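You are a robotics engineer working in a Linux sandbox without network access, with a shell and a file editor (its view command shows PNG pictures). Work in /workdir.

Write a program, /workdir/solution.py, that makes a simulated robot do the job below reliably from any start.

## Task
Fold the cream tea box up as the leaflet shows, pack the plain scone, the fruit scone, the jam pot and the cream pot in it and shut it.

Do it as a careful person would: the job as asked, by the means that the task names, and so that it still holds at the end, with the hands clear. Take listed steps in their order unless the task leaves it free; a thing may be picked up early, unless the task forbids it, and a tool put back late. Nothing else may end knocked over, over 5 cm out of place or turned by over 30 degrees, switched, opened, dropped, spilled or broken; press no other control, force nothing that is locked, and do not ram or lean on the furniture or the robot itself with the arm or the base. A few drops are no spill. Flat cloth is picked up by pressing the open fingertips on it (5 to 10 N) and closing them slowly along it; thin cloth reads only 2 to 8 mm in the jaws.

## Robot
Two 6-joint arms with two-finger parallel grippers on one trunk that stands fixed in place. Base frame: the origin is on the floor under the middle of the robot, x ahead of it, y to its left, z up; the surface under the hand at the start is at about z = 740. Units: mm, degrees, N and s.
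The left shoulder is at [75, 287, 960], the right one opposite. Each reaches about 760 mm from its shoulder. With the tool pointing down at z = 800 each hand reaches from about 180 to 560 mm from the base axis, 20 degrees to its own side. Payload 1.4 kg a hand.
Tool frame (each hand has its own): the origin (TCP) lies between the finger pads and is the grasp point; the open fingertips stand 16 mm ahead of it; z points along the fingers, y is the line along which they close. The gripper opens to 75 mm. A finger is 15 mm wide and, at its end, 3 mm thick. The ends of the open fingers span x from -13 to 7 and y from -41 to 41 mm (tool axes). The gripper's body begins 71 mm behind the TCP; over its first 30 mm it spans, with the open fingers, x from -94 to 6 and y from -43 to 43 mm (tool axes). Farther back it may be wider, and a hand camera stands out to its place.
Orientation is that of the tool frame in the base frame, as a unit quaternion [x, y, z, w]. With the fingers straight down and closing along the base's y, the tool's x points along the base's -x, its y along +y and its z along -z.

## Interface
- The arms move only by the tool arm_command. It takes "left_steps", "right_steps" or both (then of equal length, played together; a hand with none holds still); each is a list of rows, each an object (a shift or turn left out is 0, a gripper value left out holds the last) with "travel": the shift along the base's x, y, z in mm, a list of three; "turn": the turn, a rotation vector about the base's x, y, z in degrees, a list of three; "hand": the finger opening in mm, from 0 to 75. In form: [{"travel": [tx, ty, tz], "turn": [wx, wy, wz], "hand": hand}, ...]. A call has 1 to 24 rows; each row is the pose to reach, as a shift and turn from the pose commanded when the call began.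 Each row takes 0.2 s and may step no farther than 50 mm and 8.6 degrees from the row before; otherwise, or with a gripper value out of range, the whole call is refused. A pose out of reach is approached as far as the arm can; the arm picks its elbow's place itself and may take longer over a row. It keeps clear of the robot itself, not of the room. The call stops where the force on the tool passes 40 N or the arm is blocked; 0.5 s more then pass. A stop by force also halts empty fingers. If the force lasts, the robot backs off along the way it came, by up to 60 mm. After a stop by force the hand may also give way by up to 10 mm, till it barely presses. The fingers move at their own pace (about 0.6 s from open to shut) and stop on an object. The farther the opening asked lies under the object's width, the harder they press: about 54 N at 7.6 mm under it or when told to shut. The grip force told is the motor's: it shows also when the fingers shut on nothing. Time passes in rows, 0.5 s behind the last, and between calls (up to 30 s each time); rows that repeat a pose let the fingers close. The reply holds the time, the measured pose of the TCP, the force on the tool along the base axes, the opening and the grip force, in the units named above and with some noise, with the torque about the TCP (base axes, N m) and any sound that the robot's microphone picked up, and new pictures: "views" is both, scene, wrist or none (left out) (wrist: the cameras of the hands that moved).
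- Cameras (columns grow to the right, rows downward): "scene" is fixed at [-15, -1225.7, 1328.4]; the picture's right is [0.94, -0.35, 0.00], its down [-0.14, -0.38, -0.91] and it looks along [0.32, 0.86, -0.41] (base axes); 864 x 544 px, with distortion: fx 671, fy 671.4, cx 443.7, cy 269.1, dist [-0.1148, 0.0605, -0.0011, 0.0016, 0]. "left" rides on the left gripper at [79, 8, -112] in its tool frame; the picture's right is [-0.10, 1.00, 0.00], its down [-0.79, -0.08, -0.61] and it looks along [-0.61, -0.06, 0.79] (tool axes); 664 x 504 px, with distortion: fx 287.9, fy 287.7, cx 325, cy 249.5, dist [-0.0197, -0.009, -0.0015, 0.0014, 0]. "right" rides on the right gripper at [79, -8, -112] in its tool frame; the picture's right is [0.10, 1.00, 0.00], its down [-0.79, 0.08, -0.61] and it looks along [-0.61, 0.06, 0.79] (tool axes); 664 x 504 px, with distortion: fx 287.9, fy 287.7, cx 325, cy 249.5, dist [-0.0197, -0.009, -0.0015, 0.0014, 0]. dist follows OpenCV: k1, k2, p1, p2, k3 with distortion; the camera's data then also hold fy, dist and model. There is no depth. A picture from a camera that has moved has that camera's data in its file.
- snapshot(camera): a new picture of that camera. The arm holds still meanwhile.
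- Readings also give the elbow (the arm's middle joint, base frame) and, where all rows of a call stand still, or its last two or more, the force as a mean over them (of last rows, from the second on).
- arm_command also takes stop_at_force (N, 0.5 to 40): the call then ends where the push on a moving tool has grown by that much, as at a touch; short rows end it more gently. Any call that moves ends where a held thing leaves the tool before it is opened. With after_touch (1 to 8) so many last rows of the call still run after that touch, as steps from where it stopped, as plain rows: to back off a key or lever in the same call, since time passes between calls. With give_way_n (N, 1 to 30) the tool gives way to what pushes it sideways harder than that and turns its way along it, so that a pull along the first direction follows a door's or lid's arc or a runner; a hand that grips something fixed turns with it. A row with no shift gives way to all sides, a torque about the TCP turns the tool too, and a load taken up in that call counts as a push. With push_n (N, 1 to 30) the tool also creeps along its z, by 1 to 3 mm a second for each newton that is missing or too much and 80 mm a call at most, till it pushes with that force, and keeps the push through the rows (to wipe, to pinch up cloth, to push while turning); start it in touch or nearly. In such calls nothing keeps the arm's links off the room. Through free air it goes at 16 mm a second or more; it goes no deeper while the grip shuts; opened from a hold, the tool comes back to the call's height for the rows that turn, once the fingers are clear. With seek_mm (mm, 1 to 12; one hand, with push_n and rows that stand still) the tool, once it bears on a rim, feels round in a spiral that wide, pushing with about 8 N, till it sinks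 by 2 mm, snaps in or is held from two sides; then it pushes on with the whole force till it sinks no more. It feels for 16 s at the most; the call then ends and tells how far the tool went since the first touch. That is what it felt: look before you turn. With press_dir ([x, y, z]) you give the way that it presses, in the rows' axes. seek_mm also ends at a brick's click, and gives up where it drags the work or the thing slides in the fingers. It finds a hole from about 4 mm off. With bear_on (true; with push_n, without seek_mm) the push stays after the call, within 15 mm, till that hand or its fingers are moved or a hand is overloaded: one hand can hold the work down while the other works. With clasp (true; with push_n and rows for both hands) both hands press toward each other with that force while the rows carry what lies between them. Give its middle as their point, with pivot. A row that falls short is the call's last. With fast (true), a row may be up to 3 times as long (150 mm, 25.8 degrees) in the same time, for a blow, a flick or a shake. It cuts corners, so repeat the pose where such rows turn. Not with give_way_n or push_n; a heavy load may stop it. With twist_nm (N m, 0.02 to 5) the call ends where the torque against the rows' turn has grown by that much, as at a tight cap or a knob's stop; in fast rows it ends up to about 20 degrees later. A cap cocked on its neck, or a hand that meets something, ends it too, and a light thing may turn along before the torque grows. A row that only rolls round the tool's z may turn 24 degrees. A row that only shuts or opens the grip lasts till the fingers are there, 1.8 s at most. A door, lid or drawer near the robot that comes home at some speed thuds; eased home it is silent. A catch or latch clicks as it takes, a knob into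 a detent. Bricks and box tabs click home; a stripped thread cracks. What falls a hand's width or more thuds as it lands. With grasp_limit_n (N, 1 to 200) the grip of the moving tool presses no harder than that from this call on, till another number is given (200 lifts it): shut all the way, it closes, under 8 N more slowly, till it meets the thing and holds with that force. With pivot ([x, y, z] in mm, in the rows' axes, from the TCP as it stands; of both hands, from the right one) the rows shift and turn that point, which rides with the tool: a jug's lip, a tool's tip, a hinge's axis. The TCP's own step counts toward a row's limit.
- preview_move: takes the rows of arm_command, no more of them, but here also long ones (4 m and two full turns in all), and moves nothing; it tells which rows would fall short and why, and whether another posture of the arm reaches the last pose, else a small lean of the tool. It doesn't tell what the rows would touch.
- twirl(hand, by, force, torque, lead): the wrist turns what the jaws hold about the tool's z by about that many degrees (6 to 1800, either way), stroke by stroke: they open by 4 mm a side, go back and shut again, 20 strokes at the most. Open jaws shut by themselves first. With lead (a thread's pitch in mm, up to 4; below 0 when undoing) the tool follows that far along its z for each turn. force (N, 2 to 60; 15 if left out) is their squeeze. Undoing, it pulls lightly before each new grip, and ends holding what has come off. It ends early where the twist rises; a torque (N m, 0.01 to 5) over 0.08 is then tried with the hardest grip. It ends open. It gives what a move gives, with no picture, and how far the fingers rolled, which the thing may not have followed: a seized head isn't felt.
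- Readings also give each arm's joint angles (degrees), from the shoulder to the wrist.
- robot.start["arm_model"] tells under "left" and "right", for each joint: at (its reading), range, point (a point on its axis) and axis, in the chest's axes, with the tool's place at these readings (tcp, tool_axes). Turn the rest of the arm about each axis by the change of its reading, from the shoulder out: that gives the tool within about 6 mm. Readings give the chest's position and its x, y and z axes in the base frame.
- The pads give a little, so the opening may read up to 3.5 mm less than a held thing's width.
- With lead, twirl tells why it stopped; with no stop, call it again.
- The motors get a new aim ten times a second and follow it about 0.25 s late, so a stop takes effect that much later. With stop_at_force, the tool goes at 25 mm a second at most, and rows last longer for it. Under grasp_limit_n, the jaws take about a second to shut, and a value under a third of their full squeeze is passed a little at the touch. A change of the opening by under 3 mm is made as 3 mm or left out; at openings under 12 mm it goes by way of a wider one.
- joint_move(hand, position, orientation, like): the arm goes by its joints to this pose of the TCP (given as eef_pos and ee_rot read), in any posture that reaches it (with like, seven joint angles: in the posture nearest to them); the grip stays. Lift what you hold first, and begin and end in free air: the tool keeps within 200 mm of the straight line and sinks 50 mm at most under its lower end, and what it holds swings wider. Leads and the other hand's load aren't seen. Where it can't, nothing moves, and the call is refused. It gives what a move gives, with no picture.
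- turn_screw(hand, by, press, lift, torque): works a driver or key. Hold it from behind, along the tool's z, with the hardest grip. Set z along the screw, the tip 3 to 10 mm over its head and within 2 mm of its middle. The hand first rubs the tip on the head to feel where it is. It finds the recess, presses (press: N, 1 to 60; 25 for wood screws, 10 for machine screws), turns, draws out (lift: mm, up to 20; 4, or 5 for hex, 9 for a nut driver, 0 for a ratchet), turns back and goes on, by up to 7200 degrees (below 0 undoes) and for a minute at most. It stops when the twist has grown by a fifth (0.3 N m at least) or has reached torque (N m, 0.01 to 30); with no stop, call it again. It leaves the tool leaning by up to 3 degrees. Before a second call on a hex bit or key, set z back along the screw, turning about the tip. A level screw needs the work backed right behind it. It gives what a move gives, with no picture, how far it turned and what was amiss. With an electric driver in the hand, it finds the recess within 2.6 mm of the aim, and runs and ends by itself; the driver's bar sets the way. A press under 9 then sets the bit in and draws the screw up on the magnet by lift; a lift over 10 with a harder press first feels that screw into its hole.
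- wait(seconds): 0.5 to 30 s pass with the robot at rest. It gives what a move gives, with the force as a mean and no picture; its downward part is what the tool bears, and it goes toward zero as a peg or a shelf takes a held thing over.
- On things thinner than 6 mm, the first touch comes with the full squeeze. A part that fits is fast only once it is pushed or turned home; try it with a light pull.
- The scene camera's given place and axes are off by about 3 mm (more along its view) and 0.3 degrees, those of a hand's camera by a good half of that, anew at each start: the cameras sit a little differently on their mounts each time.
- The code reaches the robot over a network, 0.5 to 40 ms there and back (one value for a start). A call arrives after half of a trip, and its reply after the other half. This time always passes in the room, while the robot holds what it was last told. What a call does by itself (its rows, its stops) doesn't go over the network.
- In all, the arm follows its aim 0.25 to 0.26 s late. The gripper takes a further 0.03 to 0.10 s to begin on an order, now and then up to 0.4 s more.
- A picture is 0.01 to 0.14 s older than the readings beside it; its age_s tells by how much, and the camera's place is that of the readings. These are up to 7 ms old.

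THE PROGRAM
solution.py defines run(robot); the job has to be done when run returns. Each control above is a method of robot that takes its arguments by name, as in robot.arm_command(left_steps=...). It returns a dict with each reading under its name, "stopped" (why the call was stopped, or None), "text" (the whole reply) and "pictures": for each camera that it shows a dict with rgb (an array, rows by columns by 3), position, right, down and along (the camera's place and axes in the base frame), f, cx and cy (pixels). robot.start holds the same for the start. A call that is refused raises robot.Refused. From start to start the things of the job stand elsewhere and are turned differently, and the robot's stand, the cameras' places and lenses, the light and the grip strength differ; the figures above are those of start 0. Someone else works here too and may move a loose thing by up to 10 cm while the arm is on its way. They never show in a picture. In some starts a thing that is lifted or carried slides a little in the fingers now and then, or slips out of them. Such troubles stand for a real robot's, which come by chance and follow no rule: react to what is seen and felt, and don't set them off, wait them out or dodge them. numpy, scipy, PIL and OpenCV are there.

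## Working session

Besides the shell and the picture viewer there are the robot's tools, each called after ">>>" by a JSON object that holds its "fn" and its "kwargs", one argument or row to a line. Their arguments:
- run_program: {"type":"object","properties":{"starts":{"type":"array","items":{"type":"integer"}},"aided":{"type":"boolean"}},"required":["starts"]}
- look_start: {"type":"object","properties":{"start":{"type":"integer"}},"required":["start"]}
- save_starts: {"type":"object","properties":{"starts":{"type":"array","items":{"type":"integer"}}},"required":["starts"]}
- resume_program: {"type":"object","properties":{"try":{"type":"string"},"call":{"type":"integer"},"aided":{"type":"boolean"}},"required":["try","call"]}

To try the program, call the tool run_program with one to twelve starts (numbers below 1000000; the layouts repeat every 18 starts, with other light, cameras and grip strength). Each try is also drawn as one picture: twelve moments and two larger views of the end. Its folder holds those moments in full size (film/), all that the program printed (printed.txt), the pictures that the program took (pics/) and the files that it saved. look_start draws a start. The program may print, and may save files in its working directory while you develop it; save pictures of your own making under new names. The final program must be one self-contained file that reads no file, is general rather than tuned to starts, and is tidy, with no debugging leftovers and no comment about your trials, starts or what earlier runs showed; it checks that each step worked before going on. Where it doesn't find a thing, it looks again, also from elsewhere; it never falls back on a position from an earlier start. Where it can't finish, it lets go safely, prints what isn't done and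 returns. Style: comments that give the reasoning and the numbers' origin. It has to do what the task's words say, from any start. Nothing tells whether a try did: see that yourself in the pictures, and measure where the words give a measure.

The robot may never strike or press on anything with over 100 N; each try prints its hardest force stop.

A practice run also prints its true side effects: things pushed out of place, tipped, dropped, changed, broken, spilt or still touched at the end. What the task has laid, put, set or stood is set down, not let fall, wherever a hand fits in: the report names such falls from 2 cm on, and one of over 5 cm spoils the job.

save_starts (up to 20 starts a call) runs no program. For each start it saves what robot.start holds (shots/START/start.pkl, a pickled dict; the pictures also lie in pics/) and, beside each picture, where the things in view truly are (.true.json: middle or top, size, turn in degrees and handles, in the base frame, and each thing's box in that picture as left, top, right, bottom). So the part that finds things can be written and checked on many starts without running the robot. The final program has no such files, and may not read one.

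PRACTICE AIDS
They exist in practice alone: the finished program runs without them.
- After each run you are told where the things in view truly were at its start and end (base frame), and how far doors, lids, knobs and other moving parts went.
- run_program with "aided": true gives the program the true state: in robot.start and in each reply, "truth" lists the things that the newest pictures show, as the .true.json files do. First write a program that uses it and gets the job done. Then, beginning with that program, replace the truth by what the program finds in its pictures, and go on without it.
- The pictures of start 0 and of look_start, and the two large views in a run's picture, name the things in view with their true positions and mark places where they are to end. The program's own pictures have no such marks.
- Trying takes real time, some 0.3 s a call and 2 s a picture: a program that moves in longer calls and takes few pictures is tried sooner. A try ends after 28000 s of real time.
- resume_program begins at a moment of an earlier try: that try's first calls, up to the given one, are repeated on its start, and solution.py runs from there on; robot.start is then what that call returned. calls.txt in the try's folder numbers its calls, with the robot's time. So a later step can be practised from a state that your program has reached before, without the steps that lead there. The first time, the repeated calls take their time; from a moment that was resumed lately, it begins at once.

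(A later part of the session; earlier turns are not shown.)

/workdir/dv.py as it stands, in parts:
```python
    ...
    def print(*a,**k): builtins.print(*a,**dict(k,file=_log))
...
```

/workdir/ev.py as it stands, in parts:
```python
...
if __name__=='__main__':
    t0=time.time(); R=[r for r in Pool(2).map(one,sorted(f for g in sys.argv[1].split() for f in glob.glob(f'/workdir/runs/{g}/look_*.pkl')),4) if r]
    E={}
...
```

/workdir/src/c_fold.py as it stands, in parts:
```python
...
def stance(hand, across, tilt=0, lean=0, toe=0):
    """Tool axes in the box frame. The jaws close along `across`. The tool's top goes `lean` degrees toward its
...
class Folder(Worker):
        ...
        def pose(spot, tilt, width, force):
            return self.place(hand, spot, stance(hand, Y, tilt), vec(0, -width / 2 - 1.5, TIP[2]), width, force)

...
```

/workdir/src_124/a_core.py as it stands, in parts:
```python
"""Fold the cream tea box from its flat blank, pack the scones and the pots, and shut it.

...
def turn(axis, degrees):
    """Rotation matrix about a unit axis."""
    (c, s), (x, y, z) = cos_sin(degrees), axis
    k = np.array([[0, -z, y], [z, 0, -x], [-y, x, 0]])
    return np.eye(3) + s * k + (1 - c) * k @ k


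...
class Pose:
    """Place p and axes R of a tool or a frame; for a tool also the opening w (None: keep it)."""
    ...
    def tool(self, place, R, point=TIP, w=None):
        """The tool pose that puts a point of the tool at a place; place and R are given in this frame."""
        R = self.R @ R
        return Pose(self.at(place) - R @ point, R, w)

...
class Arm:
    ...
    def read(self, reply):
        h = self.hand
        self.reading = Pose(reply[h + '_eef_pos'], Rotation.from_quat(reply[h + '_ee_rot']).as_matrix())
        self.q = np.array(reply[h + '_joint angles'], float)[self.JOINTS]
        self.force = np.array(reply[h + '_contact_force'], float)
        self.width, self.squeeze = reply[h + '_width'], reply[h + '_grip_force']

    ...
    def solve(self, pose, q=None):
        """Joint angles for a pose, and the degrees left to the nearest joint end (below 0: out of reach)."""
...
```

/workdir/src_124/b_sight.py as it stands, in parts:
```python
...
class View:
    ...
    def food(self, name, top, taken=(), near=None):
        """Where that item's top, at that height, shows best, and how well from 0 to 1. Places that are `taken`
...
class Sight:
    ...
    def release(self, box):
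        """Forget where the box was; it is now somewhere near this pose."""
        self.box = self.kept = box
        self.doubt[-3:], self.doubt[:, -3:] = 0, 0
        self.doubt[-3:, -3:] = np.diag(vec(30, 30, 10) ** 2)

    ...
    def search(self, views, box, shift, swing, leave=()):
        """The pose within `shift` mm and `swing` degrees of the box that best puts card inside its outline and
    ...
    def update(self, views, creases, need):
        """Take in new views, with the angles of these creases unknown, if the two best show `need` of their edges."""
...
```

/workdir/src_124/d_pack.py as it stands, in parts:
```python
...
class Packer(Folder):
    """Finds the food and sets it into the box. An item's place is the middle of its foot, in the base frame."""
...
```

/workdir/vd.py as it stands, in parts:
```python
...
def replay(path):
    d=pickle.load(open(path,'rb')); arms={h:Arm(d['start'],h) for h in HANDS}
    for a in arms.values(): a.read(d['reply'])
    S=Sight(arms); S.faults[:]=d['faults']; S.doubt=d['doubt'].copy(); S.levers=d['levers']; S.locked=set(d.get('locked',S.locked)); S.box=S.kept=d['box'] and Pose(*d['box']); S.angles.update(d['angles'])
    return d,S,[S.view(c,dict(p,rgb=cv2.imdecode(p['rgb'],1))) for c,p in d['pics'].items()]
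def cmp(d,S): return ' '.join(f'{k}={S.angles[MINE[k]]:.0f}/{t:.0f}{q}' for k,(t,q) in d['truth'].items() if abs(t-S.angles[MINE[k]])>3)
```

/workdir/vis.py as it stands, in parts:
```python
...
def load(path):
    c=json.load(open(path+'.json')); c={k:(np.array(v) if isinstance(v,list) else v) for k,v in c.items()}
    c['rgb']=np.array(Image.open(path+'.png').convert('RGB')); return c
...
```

View /workdir/runs/125_start244/film.png

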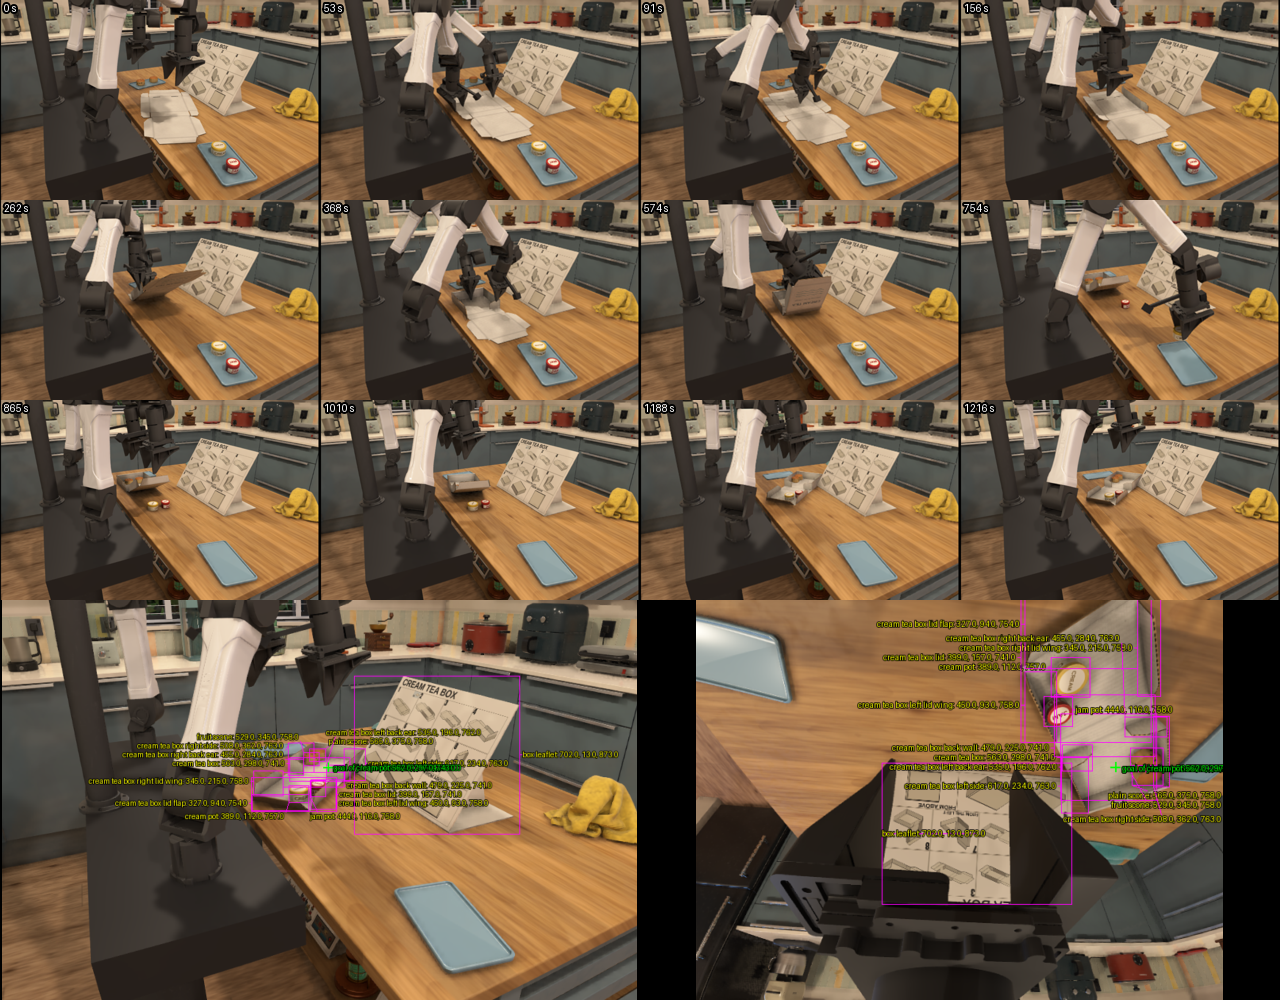

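```bash
cd /workdir
ls runs/125_start244/pics | grep -E "^4(0|1)" ; sed -n '/    def food/,/^class Sight/p' src/b_sight.py; sed -n '/^FOOD/,/^$/p;/^Food/,/^$/p' src/b_sight.py; cat sl.py; grep -h "carry FAILED\|stow FAILED" runs/{09,10,11}*/log.txt | cut -c1-100
```

```text
400_left.json
400_left.png
401_right.json
401_right.png
404_left.json
404_left.png
408_left.json
408_left.png
409_right.json
409_right.png
412_left.json
412_left.png
417_left.json
417_left.png
419_left.json
419_left.png
    def food(self, name, top, taken=(), near=None):
        """Where that item's top, at that height, shows best, and how well from 0 to 1. Places that are `taken`
        don't count, nor those far from `near`."""
        grid = level(np.arange(170, 770, 1.5), np.arange(-720, 720, 1.5), top)
        pixels, radius = self.project(grid), FOOD[name].radius
        hue, tint, red = (self.sample(image, pixels) for image in (self.hue, self.tint, self.rgb[..., 0].copy()))

        def share(image, inner, outer, toward=(0, 0)):
            """The image's mean over a ring round each place, or over the third of the ring that lies one way."""
            x, y = np.ogrid[-33:34:1.5, -33:34:1.5]
            r = np.hypot(x, y)
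            ring = ramp(r, inner - 1.5, inner) * ramp(r, outer + 1.5, outer)
            ring *= x * toward[0] + y * toward[1] >= r * any(toward) / 2
            return cv2.filter2D(image.astype(np.float32), -1, ring / ring.sum())

        # Against the wood, hue and tint are 0.82 and 0.66 on a crust.
        if 'scone' in name:
            crust = ramp(hue, 0.94, 0.86) * ramp(hue, 0.6, 0.7) * ramp(tint, 1.1, 0.9)
            score = share(crust, 0, radius - 1) - share(crust, radius + 2, radius + 6)
            # Currants are specks under 0.8 times as bright as the crust around them.
            red = np.nan_to_num(red)
            currants = ramp(share(red < 0.8 * cv2.blur(red, (7, 7)), 0, radius - 5), 0.004, 0.02)
            score *= 0.8 + 0.2 * (currants if 'fruit' in name else 1 - currants)
        else:
            # Wood, white and the trays' blue lie on one line of hue over tint, and so do their blends in a blurred
            # picture. The cream's yellow rim lies 0.2 over that line, the jam's red one 0.4 under it.
            rim = np.nan_to_num((hue - 1 - 0.34 * (tint - 1)) / (-0.28 if 'jam' in name else 0.13)).clip(0, 1.5)
            around = [(share(rim, radius - 4, radius - 1.5, way) - share(rim, radius - 13, radius - 10, way)).clip(0, 1)
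                      for way in ((1, 0), (0, 1), (-1, 0), (0, -1))]
            score = np.prod(around, 0) ** 0.25 * share(ramp(tint, 1.05, 1.35), 0, radius - 10)
            if 'jam' in name:
                # Nothing else on the table is red, so a pot that shows no ring is still worth a closer look.
                score = np.maximum(score, 0.47 * np.tanh(6 * share(ramp(hue, 0.76, 0.66), 0, radius + 2)))
        for place in taken:
            score[np.linalg.norm(grid[..., :2] - place[:2], axis=2) < 30] = 0
        if near is not None:
            score[np.linalg.norm(grid - near, axis=2) > 45] = 0
        best = grid[np.unravel_index(score.argmax(), score.shape)]
        weight = (score - 0.85 * score.max()).clip(1e-9) * (np.linalg.norm(grid - best, axis=2) < 10)
        return np.tensordot(weight, grid, 2) / weight.sum(), score.max()

    def fingertip(self, guess):
        """The pixel of the fingertip that points up the picture near the guess, or None."""
        grid = guess + np.stack(np.meshgrid(np.arange(-16, 16, 0.25), np.arange(-12, 22, 0.25)), -1)
        red = self.sample(self.rgb, grid)[..., 0]
        finger, behind = np.percentile(red, 12), np.median(red[:40])
        count, labels = cv2.connectedComponents((red < (finger + behind) / 2).astype(np.uint8))
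        rows, columns = np.nonzero(labels == np.bincount(labels[-1], minlength=count + 1)[1:].argmax() + 1)
        if behind < 2.2 * finger or not len(rows) or rows.min() == 0:
            return None
        # The tip is 3 mm, some 6 pixels, wide: its top 3 pixels cover about 18.
        top = rows < rows.min() + 12
        return grid[0, 0] + vec(columns[top].mean(), rows[top].mean()) / 4 if 10 < top.sum() / 16 < 26 else None


class Sight:
Food = collections.namedtuple('Food', 'hand radius height spot squeeze')
FOOD = {'plain scone': Food('left', 23, 26, (33, 33), 3.5), 'fruit scone': Food('left', 23, 26, (-33, 33), 3.5),
FOOD = {'plain scone': Food('left', 23, 26, (33, 33), 3.5), 'fruit scone': Food('left', 23, 26, (-33, 33), 3.5),
        'jam pot': Food('right', 20, 30, (33, -33), 12), 'cream pot': Food('right', 24, 28, (-33, -33), 12)}
        'jam pot': Food('right', 20, 30, (33, -33), 12), 'cream pot': Food('right', 24, 28, (-33, -33), 12)}


# offline check: slide of a held item as the hand's camera sees it
exec(open('/workdir/vd.py').read())
import re
from multiprocessing import Pool
def jobs():
    for f in sorted(glob.glob('runs/09[0245]_start*/log.txt')+glob.glob('runs/1*_start*/log.txt')):
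        cur=None
        for l in open(f):
            m=re.match(r'\d+ \d+s CARRY (\w+ \w+)',l)
            if m: cur=m[1]
            m=re.match(r'(\d+) \d+s +carry ',l)
            if m: yield f[:-7]+f'look_{int(m[1]):04d}.pkl',cur
def one(j):
    f,n=j; d,S,V=replay(f); h=FOOD[n].hand; v=V[HANDS.index(h)]; a=S.arms[h]; G=Pose(*d['gauge']); t=d['T'][n]
    c=G.at(t['centre']); true=a.pose.p[2]-21-t['foot_top_z'][0]
    axis=a.pose.p+(FOOD[n].height-21)*Z
    p,m=v.food(n,axis[2]); ray=p-v.camera.p
    k=((axis-v.camera.p)[:2]@ray[:2])/(ray[:2]@ray[:2]); q=v.camera.p+k*ray
    return f[5:17]+f[-9:-4],n,true,axis[2]-q[2],m,np.linalg.norm((q-axis)[:2])
if __name__=='__main__':
    R=Pool(2).map(one,list(jobs()),4); pickle.dump(R,open('/tmp/sl.pkl','wb'))
    for n in FOOD:
        r=[x for x in R if x[1]==n and x[2]<30]; e=np.array([x[3]-x[2] for x in r])
        print(n,len(r),'err pct',np.percentile(e,[0,5,25,50,75,95,100]),'match',np.percentile([x[4] for x in r],[0,5,50]))
        print('   slid',[(round(x[2]),round(x[3])) for x in r if x[2]>6])
        print('   worst',[(x[0],round(x[2]),round(x[3]),round(float(x[4]),2),round(x[5])) for x in sorted(r,key=lambda x:-abs(x[3]-x[2]-np.median(e)))[:5]])
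```

View /workdir/runs/125_start244/pics/407_right.png

```text
The path /workdir/runs/125_start244/pics/407_right.png does not exist. Please provide a valid path.
```

```bash
cd /workdir; cat vd.py; cat > /tmp/p1.py <<'E'
exec(open('/workdir/vd.py').read())
ims=[]
for n in (407,414,417):
    d=pickle.load(open(f'runs/125_start244/look_{n:04d}.pkl','rb')); im=cv2.imdecode(d['pics']['right']['rgb'],1); ims.append(im)
cv2.imwrite('/tmp/m1.png',np.hstack(ims)[...,::-1])
for n in (407,414,417):
    d,S,V=replay(f'runs/125_start244/look_{n:04d}.pkl'); v=V[-1]; a=S.arms['right']; name='jam pot'
    for drop in (0,8,16,24):
        top=a.pose.p+(FOOD[name].height-21-drop)*Z; eye=v.camera.p
        seen,m=v.food(name,top[2],near=top); ray=seen-eye
        shift=eye+ray*((top-eye)[:2]@ray[:2])/(ray[:2]@ray[:2])-top
        print(n,drop,round(float(m),2),shift)
E
python3 /tmp/p1.py
```

```text
# offline helpers for the vision code
import sys,pickle,json,time,glob,os
for f in ('a_core','b_sight','c_fold','d_pack','e_job'): exec(compile(open(f'/workdir/src/{f}.py').read(),f'/workdir/src/{f}.py','exec'))
from PIL import Image
np.set_printoptions(suppress=True,linewidth=220,precision=2)
def start(n): return pickle.load(open(f'/workdir/shots/{n}/start.pkl','rb'))
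def things(n): return {t['name']:t for c in('scene','left','right') for t in json.load(open(f'/workdir/shots/{n}/pics/000_{c}.true.json'))['things']}
def overlay(S,v,K=2,radius=2,crop=True):
    im=cv2.resize(np.clip(v.rgb,0,255).astype(np.uint8),None,fx=K,fy=K,interpolation=cv2.INTER_CUBIC)
    m=cv2.resize(np.isnan(v.white).astype(np.uint8),None,fx=K,fy=K,interpolation=cv2.INTER_NEAREST)>0; im[m]=im[m]*0.7+(0,0,50)
    _,_,uv,out,_=S.card.edges(S.card.frames(S.box,S.angles),v)
    if not len(uv): return im
    off,cl=v.steps(uv,out,radius)
    for q,o,c in zip(uv,off,cl): cv2.circle(im,tuple(((q+.5)*K*16-8).astype(int)),20,(0,0,255) if c!=c else (0,200,0) if c>.3 and abs(o)<1.2 else (255,0,0),-1,cv2.LINE_AA,4)
    if crop:
        a=np.maximum(uv.min(0)-25,0).astype(int)*K; b=(uv.max(0)+25).astype(int)*K; im=im[a[1]:b[1],a[0]:b[0]]
    return im
def montage(ims,cols,w,path='/tmp/s.png',labels=None):
    ims=[cv2.resize(i,None,fx=min(w/i.shape[1],w*.76/i.shape[0]),fy=min(w/i.shape[1],w*.76/i.shape[0]),interpolation=cv2.INTER_AREA) for i in ims]
    rows=[]
    for r in range(0,len(ims),cols):
        h=max(i.shape[0] for i in ims[r:r+cols]); row=np.zeros((h,w*cols,3),np.uint8)
        for k,i in enumerate(ims[r:r+cols]):
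            row[:i.shape[0],k*w:k*w+i.shape[1]]=i
            if labels: cv2.putText(row,str(labels[r+k]),(k*w+3,14),0,.5,(0,255,255),1)
        rows.append(row)
    Image.fromarray(np.vstack(rows)).save(path)
SHORT={'right side':'RS','left side':'LS','right front ear':'RFE','left front ear':'LFE','right back ear':'RBE','left back ear':'LBE','front wall':'FW','wall top':'WT','inner wall':'IW','back wall':'BW','lid':'LID','lid flap':'FL','right lid wing':'RW','left lid wing':'LW'}
MINE={v:k.replace('right','near').replace('left','far').replace('lid ','') for k,v in SHORT.items()}
def replay(path):
    d=pickle.load(open(path,'rb')); arms={h:Arm(d['start'],h) for h in HANDS}
    for a in arms.values(): a.read(d['reply'])
    S=Sight(arms); S.faults[:]=d['faults']; S.doubt=d['doubt'].copy(); S.levers=d['levers']; S.locked=set(d.get('locked',S.locked)); S.box=S.kept=d['box'] and Pose(*d['box']); S.angles.update(d['angles'])
    return d,S,[S.view(c,dict(p,rgb=cv2.imdecode(p['rgb'],1))) for c,p in d['pics'].items()]
def cmp(d,S): return ' '.join(f'{k}={S.angles[MINE[k]]:.0f}/{t:.0f}{q}' for k,(t,q) in d['truth'].items() if abs(t-S.angles[MINE[k]])>3)
407 0 0.45 [ -1.53  -3.25 -30.38]
407 8 0.56 [ -0.08  -0.18 -14.81]
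407 16 0.69 [-0.11 -0.25 -6.04]
407 24 0.67 [-0.08 -0.18  3.38]
414 0 0.45 [  0.23  -1.68 -31.86]
414 8 0.47 [  0.04  -0.25 -18.5 ]
414 16 0.71 [ 0.1  -0.72 -7.23]
414 24 0.73 [ 0.09 -0.63  2.07]
417 0 0.45 [  0.02  -0.15 -32.57]
417 8 0.46 [ -0.     0.02 -22.75]
417 16 0.74 [ 0.05 -0.32 -7.11]
417 24 0.72 [ 0.06 -0.39  2.38]
```

View /tmp/m1.png

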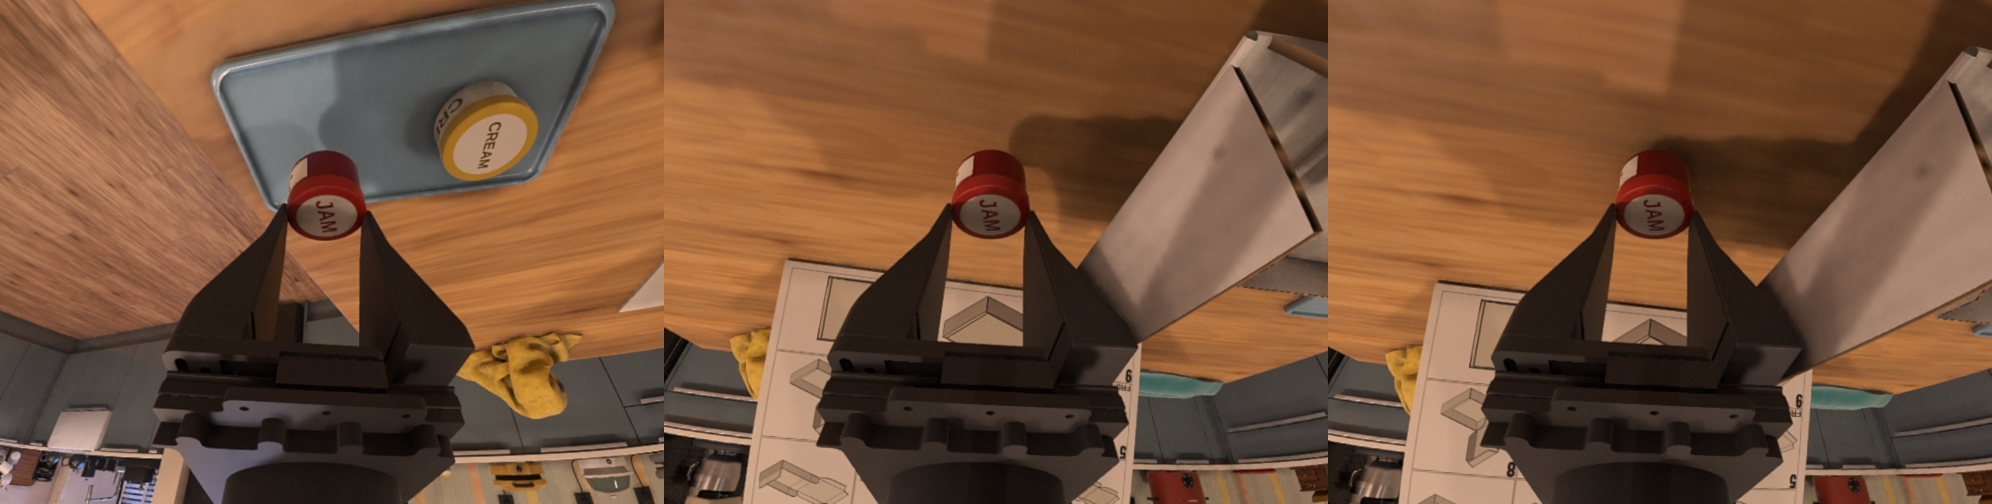

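```bash
cd /workdir; nproc; cat > sl2.py <<'E'
# offline check of Packer.slid on all pictures of held items
exec(open('/workdir/vd.py').read())
import re
from multiprocessing import Pool
def jobs():
    for f in sorted(glob.glob('runs/09[0245]_start*/log.txt')+glob.glob('runs/1*_start*/log.txt')):
        cur=None; spans=[]
        for l in open(f):
            m=re.match(r'(\d+) \d+s CARRY (\w+ \w+)',l)
            if m: spans.append((int(m[1]),m[2]))
        for p in sorted(glob.glob(f[:-7]+'look_*.pkl')):
            n=int(p[-8:-4]); s=[x for x in spans if x[0]<n<x[0]+30]
            if s: yield p,s[-1][1]
def one(j):
    f,n=j; d=pickle.load(open(f,'rb')); h=FOOD[n].hand
    if h not in d['pics'] or not 25<d['reply'][h+'_width']<50 or d['reply'][h+'_grip_force']<.5: return
    try: d,S,V=replay(f)
    except Exception as e: return
    v=V[list(d['pics']).index(h)]; a=S.arms[h]; t=d['T'][n]
    true=a.pose.p[2]-21-t['foot_top_z'][0]; out=[]
    for drop in (0,10,20):
        top=a.pose.p+(FOOD[n].height-21-drop)*Z; eye=v.camera.p
        seen,m=v.food(n,top[2],near=top); ray=seen-eye
        shift=eye+ray*((top-eye)[:2]@ray[:2])/(ray[:2]@ray[:2])-top
        out.append((float(m),drop-shift[2],np.linalg.norm(shift[:2])))
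    return f[5:17]+f[-9:-4],n,true,out,t.get('tilt',0)
if __name__=='__main__':
    R=[r for r in Pool(4).map(one,list(jobs()),8) if r]; pickle.dump(R,open('/tmp/sl.pkl','wb')); print(len(R))
E
time python3 sl2.py
```

```text
2
665
real	4m5.144s
user	7m17.889s
sys	0m43.186s
```

```bash
cd /workdir; cat > /tmp/a1.py <<'E'
import pickle,numpy as np
R=pickle.load(open('/tmp/sl.pkl','rb'))
def old(n,o):
    m,d,s=o[0]
    return max(0,1+d) if m>(.3 if 'scone' in n else .5) and s<8 and -8<d<25 else None
def new(n,o):
    c=[(m,d) for m,d,s in o if m>(.3 if 'scone' in n else .5) and s<8 and -8<d<28]
    return max(0,1+max(c)[1]) if c else None
for n in ('plain scone','fruit scone','jam pot','cream pot'):
    r=[x for x in R if x[1]==n and x[2]<30]
    print(n,len(r))
    for f in old,new:
        v=[f(n,x[3]) for x in r]; e=np.array([a-x[2] for a,x in zip(v,r) if a is not None])
        print('  ',f.__name__,'none',sum(a is None for a in v),np.round(np.percentile(e,[0,1,5,50,95,99,100]),1))
    print('   slid',[(round(x[2]),new(n,x[3]) and round(new(n,x[3]))) for x in r if x[2]>7])
    for x in r:
        a=new(n,x[3])
        if a is None or abs(a-x[2])>5.5: print('     ',x[0],round(x[2]),x[4],np.round(x[3],2).tolist())
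E
python3 /tmp/a1.py
```

```text
plain scone 168
   old none 0 [-2.9 -1.9 -0.7  0.8  2.6  3.2  3.9]
   new none 0 [-2.8 -1.3 -0.2  1.1  3.5  5.6  7.1]
   slid [(13, 15), (11, 12), (12, 13), (11, 12), (15, 18), (20, 22), (17, 15)]
      125_start248_0360 0 1 [[0.67, 0.6, 0.31], [0.68, 1.07, 0.49], [0.69, 5.68, 0.81]]
      125_start248_0363 -1 1 [[0.65, 0.16, 0.54], [0.64, 2.77, 0.75], [0.72, 5.47, 0.86]]
fruit scone 165
   old none 2 [-6.3 -2.2 -1.7  0.3  1.9  2.6  3.5]
   new none 2 [-6.3 -2.  -1.3  0.7  2.2  2.7  3.5]
   slid [(9, 10), (11, 11), (11, 11), (8, 10), (8, 8), (12, None), (12, None)]
      125_start244_0528 12 22 [[0.18, 54.29, 18.05], [0.26, 62.69, 23.88], [0.28, 68.97, 28.1]]
      125_start244_0535 12 23 [[0.04, -20.52, 10.07], [0.12, 56.08, 29.73], [0.2, 69.78, 29.71]]
      125_start244_0538 6 11 [[0.3, -3.03, 4.05], [0.38, -3.37, 3.88], [0.46, -3.89, 3.05]]
jam pot 168
   old none 28 [-2.2 -2.1 -1.3  0.9  3.3  4.4  5.3]
   new none 25 [-2.2 -2.1 -1.3  0.9  3.2  4.4  5.3]
   slid [(9, 7), (8, 7), (21, 22), (23, 24), (22, 23)]
      090_start151_0474 1 1 [[0.49, 3.06, 0.26], [0.47, 12.04, 0.85], [0.47, 15.04, 0.54]]
      090_start158_0453 2 1 [[0.47, 15.57, 0.76], [0.47, 13.49, 1.39], [0.47, 13.81, 0.07]]
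      092_start161_0535 1 1 [[0.5, 3.06, 0.0], [0.47, 18.45, 0.8], [0.47, 20.39, 1.23]]
      094_start161_0496 0 0 [[0.48, 3.39, 0.25], [0.47, 18.88, 0.5], [0.47, 20.57, 0.49]]
      094_start176_0479 2 1 [[0.47, 3.31, 0.34], [0.47, 17.74, 1.03], [0.47, 19.18, 0.95]]
      095_start183_0527 -2 1 [[0.47, 15.39, 1.11], [0.47, 17.66, 0.25], [0.47, 15.68, 3.33]]
      095_start187_0520 0 1 [[0.49, 2.95, 0.05], [0.47, 13.78, 1.67], [0.47, 13.78, 1.91]]
      102_start202_0555 5 2 [[0.47, 24.68, 21.14], [0.47, 21.78, 2.59], [0.47, 22.21, 2.61]]
      102_start212_0476 1 1 [[0.47, 16.33, 1.71], [0.47, 18.57, 0.05], [0.47, 19.1, 0.16]]
      102_start215_0572 0 0 [[0.47, 16.22, 1.05], [0.47, 15.74, 0.46], [0.47, 14.15, 1.37]]
      103_start215_0527 2 0 [[0.47, 16.48, 0.7], [0.47, 19.02, 0.94], [0.47, 20.81, 0.77]]
      103_start215_0530 2 1 [[0.47, 16.75, 0.98], [0.47, 19.25, 0.69], [0.47, 20.02, 0.89]]
      107_start216_0464 -1 0 [[0.48, 2.6, 0.15], [0.47, 19.14, 0.46], [0.47, 20.58, 1.34]]
      107_start219_0488 -2 1 [[0.46, 11.53, 4.51], [0.47, 13.22, 2.76], [0.47, 14.31, 2.69]]
      107_start219_0491 -1 1 [[0.47, 16.0, 0.32], [0.47, 16.67, 2.12], [0.47, 18.35, 2.45]]
      107_start223_0491 0 1 [[0.5, 3.37, 0.25], [0.47, 12.51, 0.55], [0.47, 13.69, 1.08]]
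      113_start229_0404 1 1 [[0.47, 14.38, 0.26], [0.47, 16.21, 0.0], [0.47, 17.67, 0.2]]
      125_start244_0595 1 0 [[0.47, 7.75, 2.59], [0.47, 9.58, 0.27], [0.47, 10.59, 0.16]]
      125_start244_0598 1 0 [[0.47, 7.91, 1.41], [0.47, 9.48, 0.68], [0.47, 10.97, 0.3]]
      125_start244_0614 -2 9 [[0.47, 2.84, 4.4], [0.47, 4.74, 3.11], [0.47, 8.38, 1.93]]
      125_start244_0621 -2 8 [[0.0, 3.94, 35.95], [0.0, 26.77, 6.82], [0.01, 30.21, 37.25]]
      125_start244_0624 -6 9 [[0.0, 6.62, 34.58], [0.03, 26.7, 9.97], [0.12, 36.19, 24.4]]
      125_start248_0418 -1 1 [[0.47, 15.13, 0.14], [0.47, 17.4, 0.25], [0.47, 19.23, 0.55]]
      125_start248_0421 0 0 [[0.47, 14.25, 0.84], [0.47, 16.61, 1.12], [0.47, 18.37, 0.11]]
      125_start250_0454 1 1 [[0.49, 3.51, 0.14], [0.47, 18.74, 0.35], [0.47, 20.45, 0.44]]
cream pot 162
   old none 6 [-4.3 -4.  -3.  -0.   2.3  3.   3.2]
   new none 6 [-4.7 -4.1 -3.  -0.   2.3  3.   3.2]
   slid [(8, 4)]
      102_start202_0589 5 1 [[0.0, 2.68, 0.25], [0.0, 22.74, 37.81], [0.0, 35.73, 37.45]]
      107_start222_0492 5 1 [[0.42, 2.49, 0.4], [0.38, 1.65, 0.11], [0.17, 4.81, 5.79]]
      113_start228_0441 5 1 [[0.5, 0.17, 1.2], [0.41, -0.69, 1.01], [0.2, 2.32, 5.84]]
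      125_start244_0656 0 0 [[0.37, -0.84, 0.76], [0.22, -0.02, 5.78], [0.17, 2.53, 5.93]]
      125_start244_0659 0 0 [[0.36, -1.08, 0.5], [0.19, -0.21, 6.23], [0.12, 7.71, 32.59]]
      125_start246_0461 6 1 [[0.39, 2.3, 0.56], [0.37, 1.5, 0.29], [0.22, 2.88, 2.35]]
```

```bash
cd /workdir; sed -n '/^class Arm/,/^class Body/p' src/a_core.py; cat > /tmp/r1.py <<'E'
exec(open('/workdir/vd.py').read())
d,S,V=replay('runs/125_start244/look_0407.pkl'); a=S.arms['right']
for box in (Pose((385,49,740),turn(Z,-5)),Pose((385,110,740),turn(Z,-5)),Pose((385,0,740),turn(Z,-5))):
  for yaw in 10,25:
    for lean in 0,7,15,24,32,40:
        R=turn(Z,yaw)@stance('right',Y,0,lean); out=[]
        for spot in ((0,-300),(33,-33),(-33,-33)):
            zs=[z for z in range(150,340,5) if a.solve(box.tool((*spot,z),R,np.zeros(3)))[1]>7]
            out.append(max(zs) if zs else None)
        print(box.p[1],yaw,lean,out)
E
python3 /tmp/r1.py; grep -h "bear z 2" runs/1[12]*/log.txt | head; for f in runs/1{18,19,25}*/log.txt; do grep -B2 "CARRY plain" $f | grep -o "BW=[0-9]*/[0-9]*\|LID=[0-9-]*/[0-9-]*" | tr '\n' ' '; grep -A3 "RAISE_WALL" $f | grep inspect | grep -o "BW=[0-9]*/[0-9]*\|LID=[0-9-]*/[0-9-]*"| tr '\n' ' '; done
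```

```text
class Arm:
    """One arm: its chain, its latest readings and how far these lie from the truth."""

    JOINTS = [0, 1, 3, 4, 5, 6]     # the third of the seven readings belongs to no joint
    # Give of the joints in degrees per N m, from the lag under load: servo plus the flex that no reading shows.
    FLEX = vec(0.05, 0.05, 0.17, 1.1, 0.5, 0.5)
    GIVE = np.degrees(1 / vec(200, 350, 250, 15, 15, 9)) + FLEX
    # The faults that part the readings from the truth: joint offsets (6, degrees), sag under the arm's own weight
    # (4, degrees per N m), shifts of the shoulder and of the tool (3 + 3, mm), and the camera's shift and turn on
    # its mount (3 mm + 3 degrees). Each has a usual value and a spread.
    USUAL = np.r_[np.zeros(6), FLEX[1:5], np.zeros(12)]
    SPREAD = np.r_[1, 1, 1.5, 1.5, 1.5, 4, 0.05, 0.1, 0.4, 0.4, [5] * 3, [1.5] * 3, [2] * 3, [0.2] * 3]

    def __init__(self, start, hand):
        model, chest = start['arm_model'][hand], vec(*start['chest position'])
        self.hand = hand
        self.home = np.array(model['at'], float)[self.JOINTS]
        self.range = np.array(model['range'], float)[self.JOINTS]
        self.points = np.array(model['point'], float)[self.JOINTS] + chest
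        self.axes = np.array([unit(a) for a in np.array(model['axis'], float)[self.JOINTS]])
        self.tool = Pose(chest + model['tcp'], orthonormal(np.array(model['tool_axes'], float).T))
        self.fault = self.USUAL
        self.read(start)
        self.command = self.reading

    def read(self, reply):
        h = self.hand
        self.reading = Pose(reply[h + '_eef_pos'], Rotation.from_quat(reply[h + '_ee_rot']).as_matrix())
        self.q = np.array(reply[h + '_joint angles'], float)[self.JOINTS]
        self.force = np.array(reply[h + '_contact_force'], float)
        self.width, self.squeeze = reply[h + '_width'], reply[h + '_grip_force']

    def chain(self, q):
        """The tool's pose and each joint's point and axis at the joint angles q."""
        R, t, points, axes = np.eye(3), np.zeros(3), [], []
        for point, axis, angle in zip(self.points, self.axes, q - self.home):
            points.append(R @ point + t)
            axes.append(R @ axis)
            r = turn(axis, angle)
            t, R = t + R @ (point - r @ point), R @ r
        return Pose(R @ self.tool.p + t, R @ self.tool.R), np.array(points), np.array(axes)

    def solve(self, pose, q=None):
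        """Joint angles for a pose, and the degrees left to the nearest joint end (below 0: out of reach)."""
        q = self.home if q is None else q
        for _ in range(40):
            now, points, axes = self.chain(q)
            miss = np.r_[pose.p - now.p, 200 * np.radians(to_rotvec(pose.R @ now.R.T))]
            if np.abs(miss).max() < 0.1:
                return q, min((q - self.range[:, 0]).min(), (self.range[:, 1] - q).min())
            J = np.r_[np.cross(axes, now.p - points).T, 200 * axes.T]
            step = np.degrees(np.linalg.solve(J.T @ J + 25 * np.eye(6), J.T @ miss))
            q = q + step * min(1, 20 / np.abs(step).max())
        return q, -np.linalg.norm(miss)

    def stretch(self, pose):
        """The distance from shoulder to wrist at a pose, by the arm's model: 516 mm when the elbow is straight."""
        # The last two axes meet at this point of the tool, 74 mm from the wrist's first axis in the arm's plane.
        cross = pose.at((-44, 0, -166)) - self.points[0]
        out = unit(cross * (1, 1, 0))
        wrist = cross - 74 * unit(out * (out @ pose.R[:, 2]) + Z * pose.R[2, 2])
        return np.linalg.norm(wrist - 20 * out - 41 * Z)

    def effects(self, q):
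        """6 x 16 matrix: how the first 16 faults shift (mm) and turn (degrees) the tool at the angles q."""
        pose, points, axes = self.chain(q)
        # Rough masses (kg) and centres of the links give the weight's torque on each joint.
        links = [(1, 1.2, (points[1] + points[2]) / 2), (2, 1.0, (points[2] + points[3]) / 2),
                 (3, 0.4, points[3]), (4, 0.4, points[4]), (5, 0.7, pose.at((-44, 0, -90)))]
        torque = [sum(m * np.cross(c - points[j], -9.81e-3 * Z) @ axes[j] for k, m, c in links if k >= j)
                  for j in range(1, 5)]
        J = np.r_[np.radians(np.cross(axes, pose.p - points)).T, axes.T]
        return np.c_[J, J[:, 1:5] * torque, np.eye(6, 3), np.eye(6, 3) @ pose.R]

    def camera_effects(self, camera):
        """How all the faults shift and turn the hand's camera, which is now read to be at that place."""
        effects = self.effects(self.q)
        effects[:3] += np.radians(np.cross(effects[3:].T, camera - self.reading.p)).T
        return np.c_[effects, np.kron(np.eye(2), self.reading.R)]

    def corrected(self, pose, q, way=1):
        """The true pose for a read one (way 1), or the reading for a true one (way -1)."""
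        e = way * self.effects(q) @ self.fault[:16]
        return Pose(pose.p + e[:3], from_rotvec(e[3:]) @ pose.R, pose.w)

    @property
    def pose(self):
        return self.corrected(self.reading, self.q)

    @property
    def aim(self):
        return self.corrected(self.command, self.q).opened(None)

    def as_read(self, pose):
        return self.corrected(pose, self.solve(pose, self.q)[0], -1)

    def pushing(self, pose, force, point=TIP):
        """The pose to command so that the soft arm stands at `pose` while `point` pushes with `force`."""
        q = self.solve(pose, self.q)[0]
        now, points, axes = self.chain(q)
        bent = self.chain(q + self.GIVE * (np.cross(axes, now.at(point) - points) @ force) / 1000)[0]
        return Pose(pose.p + bent.p - now.p, bent.R @ now.R.T @ pose.R, pose.w)


class Body:
49.0 10 0 [250, None, 180]
49.0 10 7 [285, 170, 215]
49.0 10 15 [320, 225, 255]
49.0 10 24 [335, 275, 300]
49.0 10 32 [335, 320, 335]
49.0 10 40 [335, 335, 335]
49.0 25 0 [250, None, 170]
49.0 25 7 [285, 170, 220]
49.0 25 15 [320, 230, 265]
49.0 25 24 [335, 290, 315]
49.0 25 32 [335, 335, 335]
49.0 25 40 [335, 335, 335]
110.0 10 0 [245, None, None]
110.0 10 7 [280, None, 165]
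110.0 10 15 [320, 155, 210]
110.0 10 24 [335, 220, 255]
110.0 10 32 [335, 270, 295]
110.0 10 40 [335, 315, 330]
110.0 25 0 [245, None, None]
110.0 25 7 [280, None, 165]
110.0 25 15 [320, 165, 220]
110.0 25 24 [335, 240, 275]
110.0 25 32 [335, 295, 325]
110.0 25 40 [335, 335, 335]
0.0 10 0 [250, 160, 210]
0.0 10 7 [285, 205, 245]
0.0 10 15 [320, 255, 280]
0.0 10 24 [335, 305, 320]
0.0 10 32 [335, 335, 335]
0.0 10 40 [335, 335, 335]
0.0 25 0 [255, 155, 205]
0.0 25 7 [285, 210, 245]
0.0 25 15 [320, 260, 290]
0.0 25 24 [335, 320, 335]
0.0 25 32 [335, 335, 335]
0.0 25 40 [335, 335, 335]
512    bear z 215 w 38.9 [ 9.  3. -7.] tilt 0 
541    bear z 214 w 47.0 [10.  4. -8.] tilt 0 
542    bear z 216 w 47.0 [ 5.  5. -9.] tilt 0 
404    bear z 216 w 38.9 [ 7.  2. -6.] tilt 0 
433    bear z 216 w 46.8 [10.  3. -9.] tilt 1 
434    bear z 217 w 46.8 [  4.   4. -11.] tilt 1 
396    bear z 214 w 38.9 [ 8.  2. -5.] tilt 0 
452    bear z 209 w 38.7 [  6.   0. -10.] tilt 3 
411    bear z 213 w 38.9 [ 7.  3. -6.] tilt 1 
390    bear z 217 w 39.0 [ 8.  3. -8.] tilt 1 
BW=39/38 LID=4/5 BW=43/44 LID=5/6 BW=43/43 LID=5/6 BW=40/40 LID=5/5 BW=43/42 LID=5/6 BW=41/40 LID=5/6 BW=43/44 LID=5/6 LID=4/5 BW=43/43 LID=6/6 BW=40/40 LID=6/6 BW=44/43 LID=5/6 BW=41/42 LID=5/5 BW=43/43 LID=5/6 LID=4/5 BW=43/42 LID=5/6 BW=43/42 LID=5/6 BW=41/40 LID=5/5 BW=43/42 LID=6/6 BW=39/38 LID=5/5 BW=43/42 LID=5/5 BW=40/38 LID=4/4 BW=43/44 LID=5/6 BW=41/40 LID=5/6 BW=43/44 LID=5/6 BW=40/38 LID=5/5 BW=86/24 LID=25/4 BW=43/42 LID=5/6 LID=5/6 BW=43/42 LID=5/6 BW=44/40 LID=2/6 BW=43/43 LID=6/7 BW=40/40 LID=5/6 BW=43/43 LID=5/6 BW=40/38 LID=4/5 BW=44/42 LID=4/5 BW=43/43 LID=5/6 BW=41/40 LID=4/4 BW=43/43 LID=5/6 LID=4/5 BW=43/42 LID=5/6 
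```

```bash
cd /workdir; sed -n '/^class Sight/,/    def update/p' src/b_sight.py
```

```text
class Sight:
    """Keeps the box's pose, its creases' angles and the robot's faults in step with the pictures."""

    SLOTS = {'left': slice(0, 22), 'right': slice(22, 44), 'scene': slice(44, 50)}
    FINGERTIP = vec(4.5, 39.55, 16)    # what a hand's camera sees as the end of an open finger

    def __init__(self, arms):
        self.arms, self.card, self.levers = arms, Card(), {}
        self.box = self.kept = None     # the pose being worked out, and the one that the last look ended with
        self.angles = dict.fromkeys(self.card.names[1:], 0.0)
        self.locked = {'far tab', 'near tab'}   # creases that cannot move
        self.faults = np.r_[Arm.USUAL, Arm.USUAL, np.zeros(6)]
        # Covariance of the faults and of the box's x, y and yaw.
        self.doubt = np.diag(np.r_[Arm.SPREAD, Arm.SPREAD, [4] * 3, [0.3] * 3, 30, 30, 10] ** 2)
        for hand, arm in arms.items():
            arm.fault = self.faults[self.SLOTS[hand]]

    def view(self, camera, picture):
        view, arm = View(picture, np.zeros((6, len(self.faults)))), self.arms.get(camera)
        if arm:
            # The camera's place is reckoned from the tool's, so that the two cannot drift apart.
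            lever = self.levers.setdefault(camera, view.given.local(arm.reading.p))
            view.given.p = arm.reading.p - view.given.R @ lever
        view.slope[:, self.SLOTS[camera]] = arm.camera_effects(view.given.p) if arm else np.eye(6)
        view.aim(self.faults)
        return view

    def mount(self, hand, view):
        """Learn from the open fingertips in its picture how a hand's camera sits. Tells whether both showed."""
        arm, mount = self.arms[hand], np.arange(len(self.faults))[self.SLOTS[hand]][-6:]
        view.camera = view.given
        tips = arm.reading.at([self.FINGERTIP * (1, k, 1) for k in (-1, 1)])
        guesses = view.project(tips)
        found = [view.fingertip(guess) for guess in guesses]
        seen = arm.width > 74 and all(pixel is not None for pixel in found)
        if seen:
            J = np.zeros((4, len(self.doubt)))
            J[:, mount] = view.rates(tips.repeat(2, 0), np.tile(np.eye(2), (2, 1)))[1] @ view.slope[:, mount]
            gain = self.doubt @ J.T @ np.linalg.inv(J @ self.doubt @ J.T + 0.5 ** 2 * np.eye(4))
            self.faults += gain[:-3] @ ((found - guesses).ravel() - J[:, :-3] @ self.faults)
            self.doubt -= gain @ J @ self.doubt
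        view.aim(self.faults)
        return seen

    def release(self, box):
        """Forget where the box was; it is now somewhere near this pose."""
        self.box = self.kept = box
        self.doubt[-3:], self.doubt[:, -3:] = 0, 0
        self.doubt[-3:, -3:] = np.diag(vec(30, 30, 10) ** 2)

    def align(self, view, shift, swing):
        """Shift and turn a view's camera, whose place is not yet known well, until it sees the box where it is."""
        box = self.search([view], self.box, shift, swing)[0]
        view.own += np.r_[self.box.at(box.local(view.camera.p)) - view.camera.p, 0, 0, self.box.yaw - box.yaw]
        view.aim(self.faults)

    def search(self, views, box, shift, swing, leave=()):
        """The pose within `shift` mm and `swing` degrees of the box that best puts card inside its outline and
        table outside, and the share of the outline where that holds."""
        counts = self.card.unmoved(leave)
        for margin, step, twist in ((8, 10, 3), (3, 2.5, 0.75)):
            frames = self.card.frames(box, self.angles)
            grid = np.arange(-shift, shift + 0.1, step)
            shifts = np.stack(np.meshgrid(grid, grid, 0), -1).reshape(-1, 3).astype(np.float32)
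            turns = np.arange(-swing, swing + 0.1, twist)
            score, count = np.zeros((len(turns), len(shifts))), 1
            for view in views:
                places, panel, _, out, _ = self.card.edges(frames, view, anywhere=True)
                out = margin * out @ view.camera.R[:, :2].T
                (_, white, _), (depth, *_) = (self.card.cast(frames, view.camera.p, places + k * out - view.camera.p)
                                              for k in (-1, 1))
                pairs = np.stack([places - out, places + out])[:, white & np.isinf(depth) & counts[panel]][:, ::2]
                colour = np.log(view.tint.clip(1.05, 1.6)) / math.log(1.6 / 1.05)    # card less wood gives 1
                colour = np.where(np.isnan(view.white), np.nan, colour).astype(np.float32)
                for i, angle in enumerate(turns):
                    turned = box.p + (pairs - box.p) @ turn(Z, angle).T
                    inner, outer = (view.sample(colour, view.project(shifts[:, None] + p)) for p in turned)
                    score[i] += np.nansum(inner - outer, 1)
                count += pairs.shape[1]
            i, k = np.unravel_index(score.argmax(), score.shape)
            box, shift, swing = Pose(box.p + shifts[k], turn(Z, turns[i]) @ box.R), step, twist
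        return box, score.max() / count

    def scan(self, views, trials):
        """Of the trial angles, adopt those whose edges the views show best."""
        def score(trial):
            frames = self.card.frames(self.box, {**self.angles, **trial})
            total = 0
            for view in views:
                _, _, pixels, out, sure = self.card.edges(frames, view)
                offset, clear = view.steps(pixels, out, 2.5)
                merit = np.minimum(clear, 0.6) * (1 - (offset / 4) ** 2) - 0.25
                total += np.nansum(np.where(sure, merit, merit.clip(-0.05)))
            return total

        self.angles.update(max(trials, key=score))

    def fit(self, views, radii, leave=(), learn=True):
        """Bring faults, pose and angles into the best agreement with the edges, seeking these ever nearer.
        Panels swung by the creases in `leave` don't count. Gives the share of edges met in each view."""
        names, n = self.card.names, len(self.faults)
        first = n + 2 + len(names)
        # Unknowns: faults, box (x, y, yaw), angles, each view's own twist. A crease that was folded creeps.
        creep = [0.01 if name in self.locked else 0.5 if abs(self.angles[name]) < 3 else 3 for name in names[1:]]
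        prior = np.diag(np.r_[np.zeros(n), 0.3, 0.3, 0.1, creep, ([0.8] * 3 + [0.2] * 3) * len(views)] ** 2)
        prior[:n + 3, :n + 3] += self.doubt
        weight, faults = np.linalg.inv(prior), self.faults.copy()
        moved = np.r_[np.zeros(first), np.ravel([view.own for view in views])]
        moved[n:n + 3] = *(self.box.p - self.kept.p)[:2], to_rotvec(self.box.R @ self.kept.R.T)[2]
        counts = self.card.unmoved(leave)
        for radius in radii:
            R, t = frames = self.card.frames(self.box, self.angles)
            axes, hinges = np.einsum('pij,pj->pi', R, self.card.axes), np.einsum('pij,pj->pi', R, self.card.hinges) + t
            axes[0], hinges[0] = Z, self.box.p
            rows, misses, shares = [], [], []
            for i, view in enumerate(views):
                places, panel, pixels, out, sure = self.card.edges(frames, view)
                offset, clear = view.steps(pixels, out, radius)
                k = (clear > 0.3) & counts[panel]
                met = k & (np.abs(offset) < 1.2)
                shares.append(met.sum() / ((np.isfinite(clear) & counts[panel] & (sure | met)).sum() + 10))
                rate, twist = view.rates(places[k], out[k])
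                swing = np.einsum('npi,ni->np', np.cross(axes, places[k, None] - hinges), rate)
                J = np.zeros((k.sum(), len(moved)))
                J[:, :first] = np.c_[twist @ view.slope, rate[:, :2], np.radians(swing) * self.card.carries[panel[k]]]
                J[:, first + 6 * i:first + 6 * i + 6] = twist
                rows.append(J)
                misses.append(offset[k])
            J, miss, step = np.concatenate(rows), np.concatenate(misses), np.zeros(len(moved))
            scale = max(0.6, radius / 4)
            for _ in range(4):
                # Cauchy weights: an edge that belongs to something else pulls hardly at all.
                trust = 1 / (scale ** 2 + (miss - J @ step) ** 2) / 2
                normal = J.T @ (J * trust[:, None]) + weight
                step = np.linalg.solve(normal, J.T @ (trust * miss) - weight @ moved)
            moved += step
            self.box = Pose(self.box.p + (*step[n:n + 2], 0), turn(Z, step[n + 2]) @ self.box.R)
            for name, change in zip(names[1:], step[n + 3:first]):
                self.angles[name] = max(self.angles[name] + change, -60 if ' ear' in name else -4)
            for view, own in zip(views, moved[first:].reshape(-1, 6)):
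                view.own = own.copy()
                view.aim(faults + moved[:n])
        if learn:
            self.faults += moved[:n]
            self.kept, self.doubt = self.box, np.linalg.inv(normal)[:n + 3, :n + 3]
        else:
            for view in views:
                view.own += view.slope @ moved[:n]
        return shares

    def guess(self, views, name):
        """Find a crease's angle anew, by trying all that it can have."""
        low, high = (-60, 130) if ' ear' in name else (-6, 110)
        step = math.degrees(4 / self.card.reach(name))
        if name == 'lid':
            # The back wall bears the greater moment, so the lid's own crease is never folded much farther.
            self.scan(views, [{'back wall': wall, name: angle}
                              for wall in range(0, 95, 8) for angle in np.arange(low, wall + 12, 1.5 * step)])
        elif name == 'inner wall':
            # The wall's three creases are seen as one shape: unrolled, sprung back part of the way, or rolled in.
            shapes = (0, 0), (25, 10), (42, 10), (55, 10), (55, 25), (55, 40), (55, 55)
            self.scan(views, [{'front wall': wall, 'wall top': top, name: inner} for wall, (top, inner) in
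                              [*itertools.product(range(0, 95, 4), shapes), (89, (80, 99))]])
        else:
            self.scan(views, [{name: angle} for angle in np.arange(low, high, step)])

    def update(self, views, creases, need):
```

```bash
cd /workdir; cat > /tmp/w1.py <<'E'
exec(open('/workdir/vd.py').read())
for n in (452,466,482,565,675):
    d,S,V=replay(f'runs/125_start244/look_{n:04d}.pkl')
    if len(V)<3: print(n,len(V)); continue
    t=time.time(); cr=d['creases']; G=Pose(*d['gauge']); b=d['T']['cream tea box']
    box,sc=S.search(V,S.box,300,45,cr); S.release(box); t1=time.time()-t
    ok=S.update(V,cr,0.3); print(n,cr,box.p[:2],round(box.yaw),round(sc,2),round(t1),ok,S.box.p[:2],round(S.box.yaw,1),np.array(S.fit(V,(2,),learn=False)),'true',G.at(b['centre'])[:2],b['yaw']%360-180,cmp(d,S))
E
python3 /tmp/w1.py
```

```text
452 ('back wall', 'lid') [690.24 -90.39] 0 0.31 2 True [ 687.91 -100.98] -1.2 [0.33 0.51 0.53] true [397.23 356.52] 0.0 RBE=84/88 BW=89/24 LID=31/4 RW=87/90
466 ('back wall', 'lid') [690.24 -90.39] 0 0.31 3 True [ 687.44 -101.15] -1.2 [0.26 0.52 0.53] true [397.23 356.52] 0.0 RBE=84/88 BW=88/24 LID=33/4 RW=86/90
482 ('back wall', 'lid') [ 688.57 -105.7 ] 0 0.39 2 True [ 689.5  -101.39] -0.7 [0.74 0.48 0.65] true [397.23 356.52] 0.0 RBE=81/88 LBE=84/93 BW=94/24 LID=16/4
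565 ('back wall', 'lid') [689.78 139.64] 0 0.35 2 True [692.76 134.22] -1.4 [0.52 0.53 0.62] true [434.9  315.12] -13.0 BW=-1/22 RW=86/90
675 ('back wall', 'lid') [ 689.97 -104.49] -1 0.38 2 True [ 690.06 -103.02] -1.0 [0.81 0.49 0.53] true [557.06 306.1 ] -49.0 RBE=87/78 BW=86/-0 LID=39/0 FL=58/47 RW=86/90 LW=92/84
```

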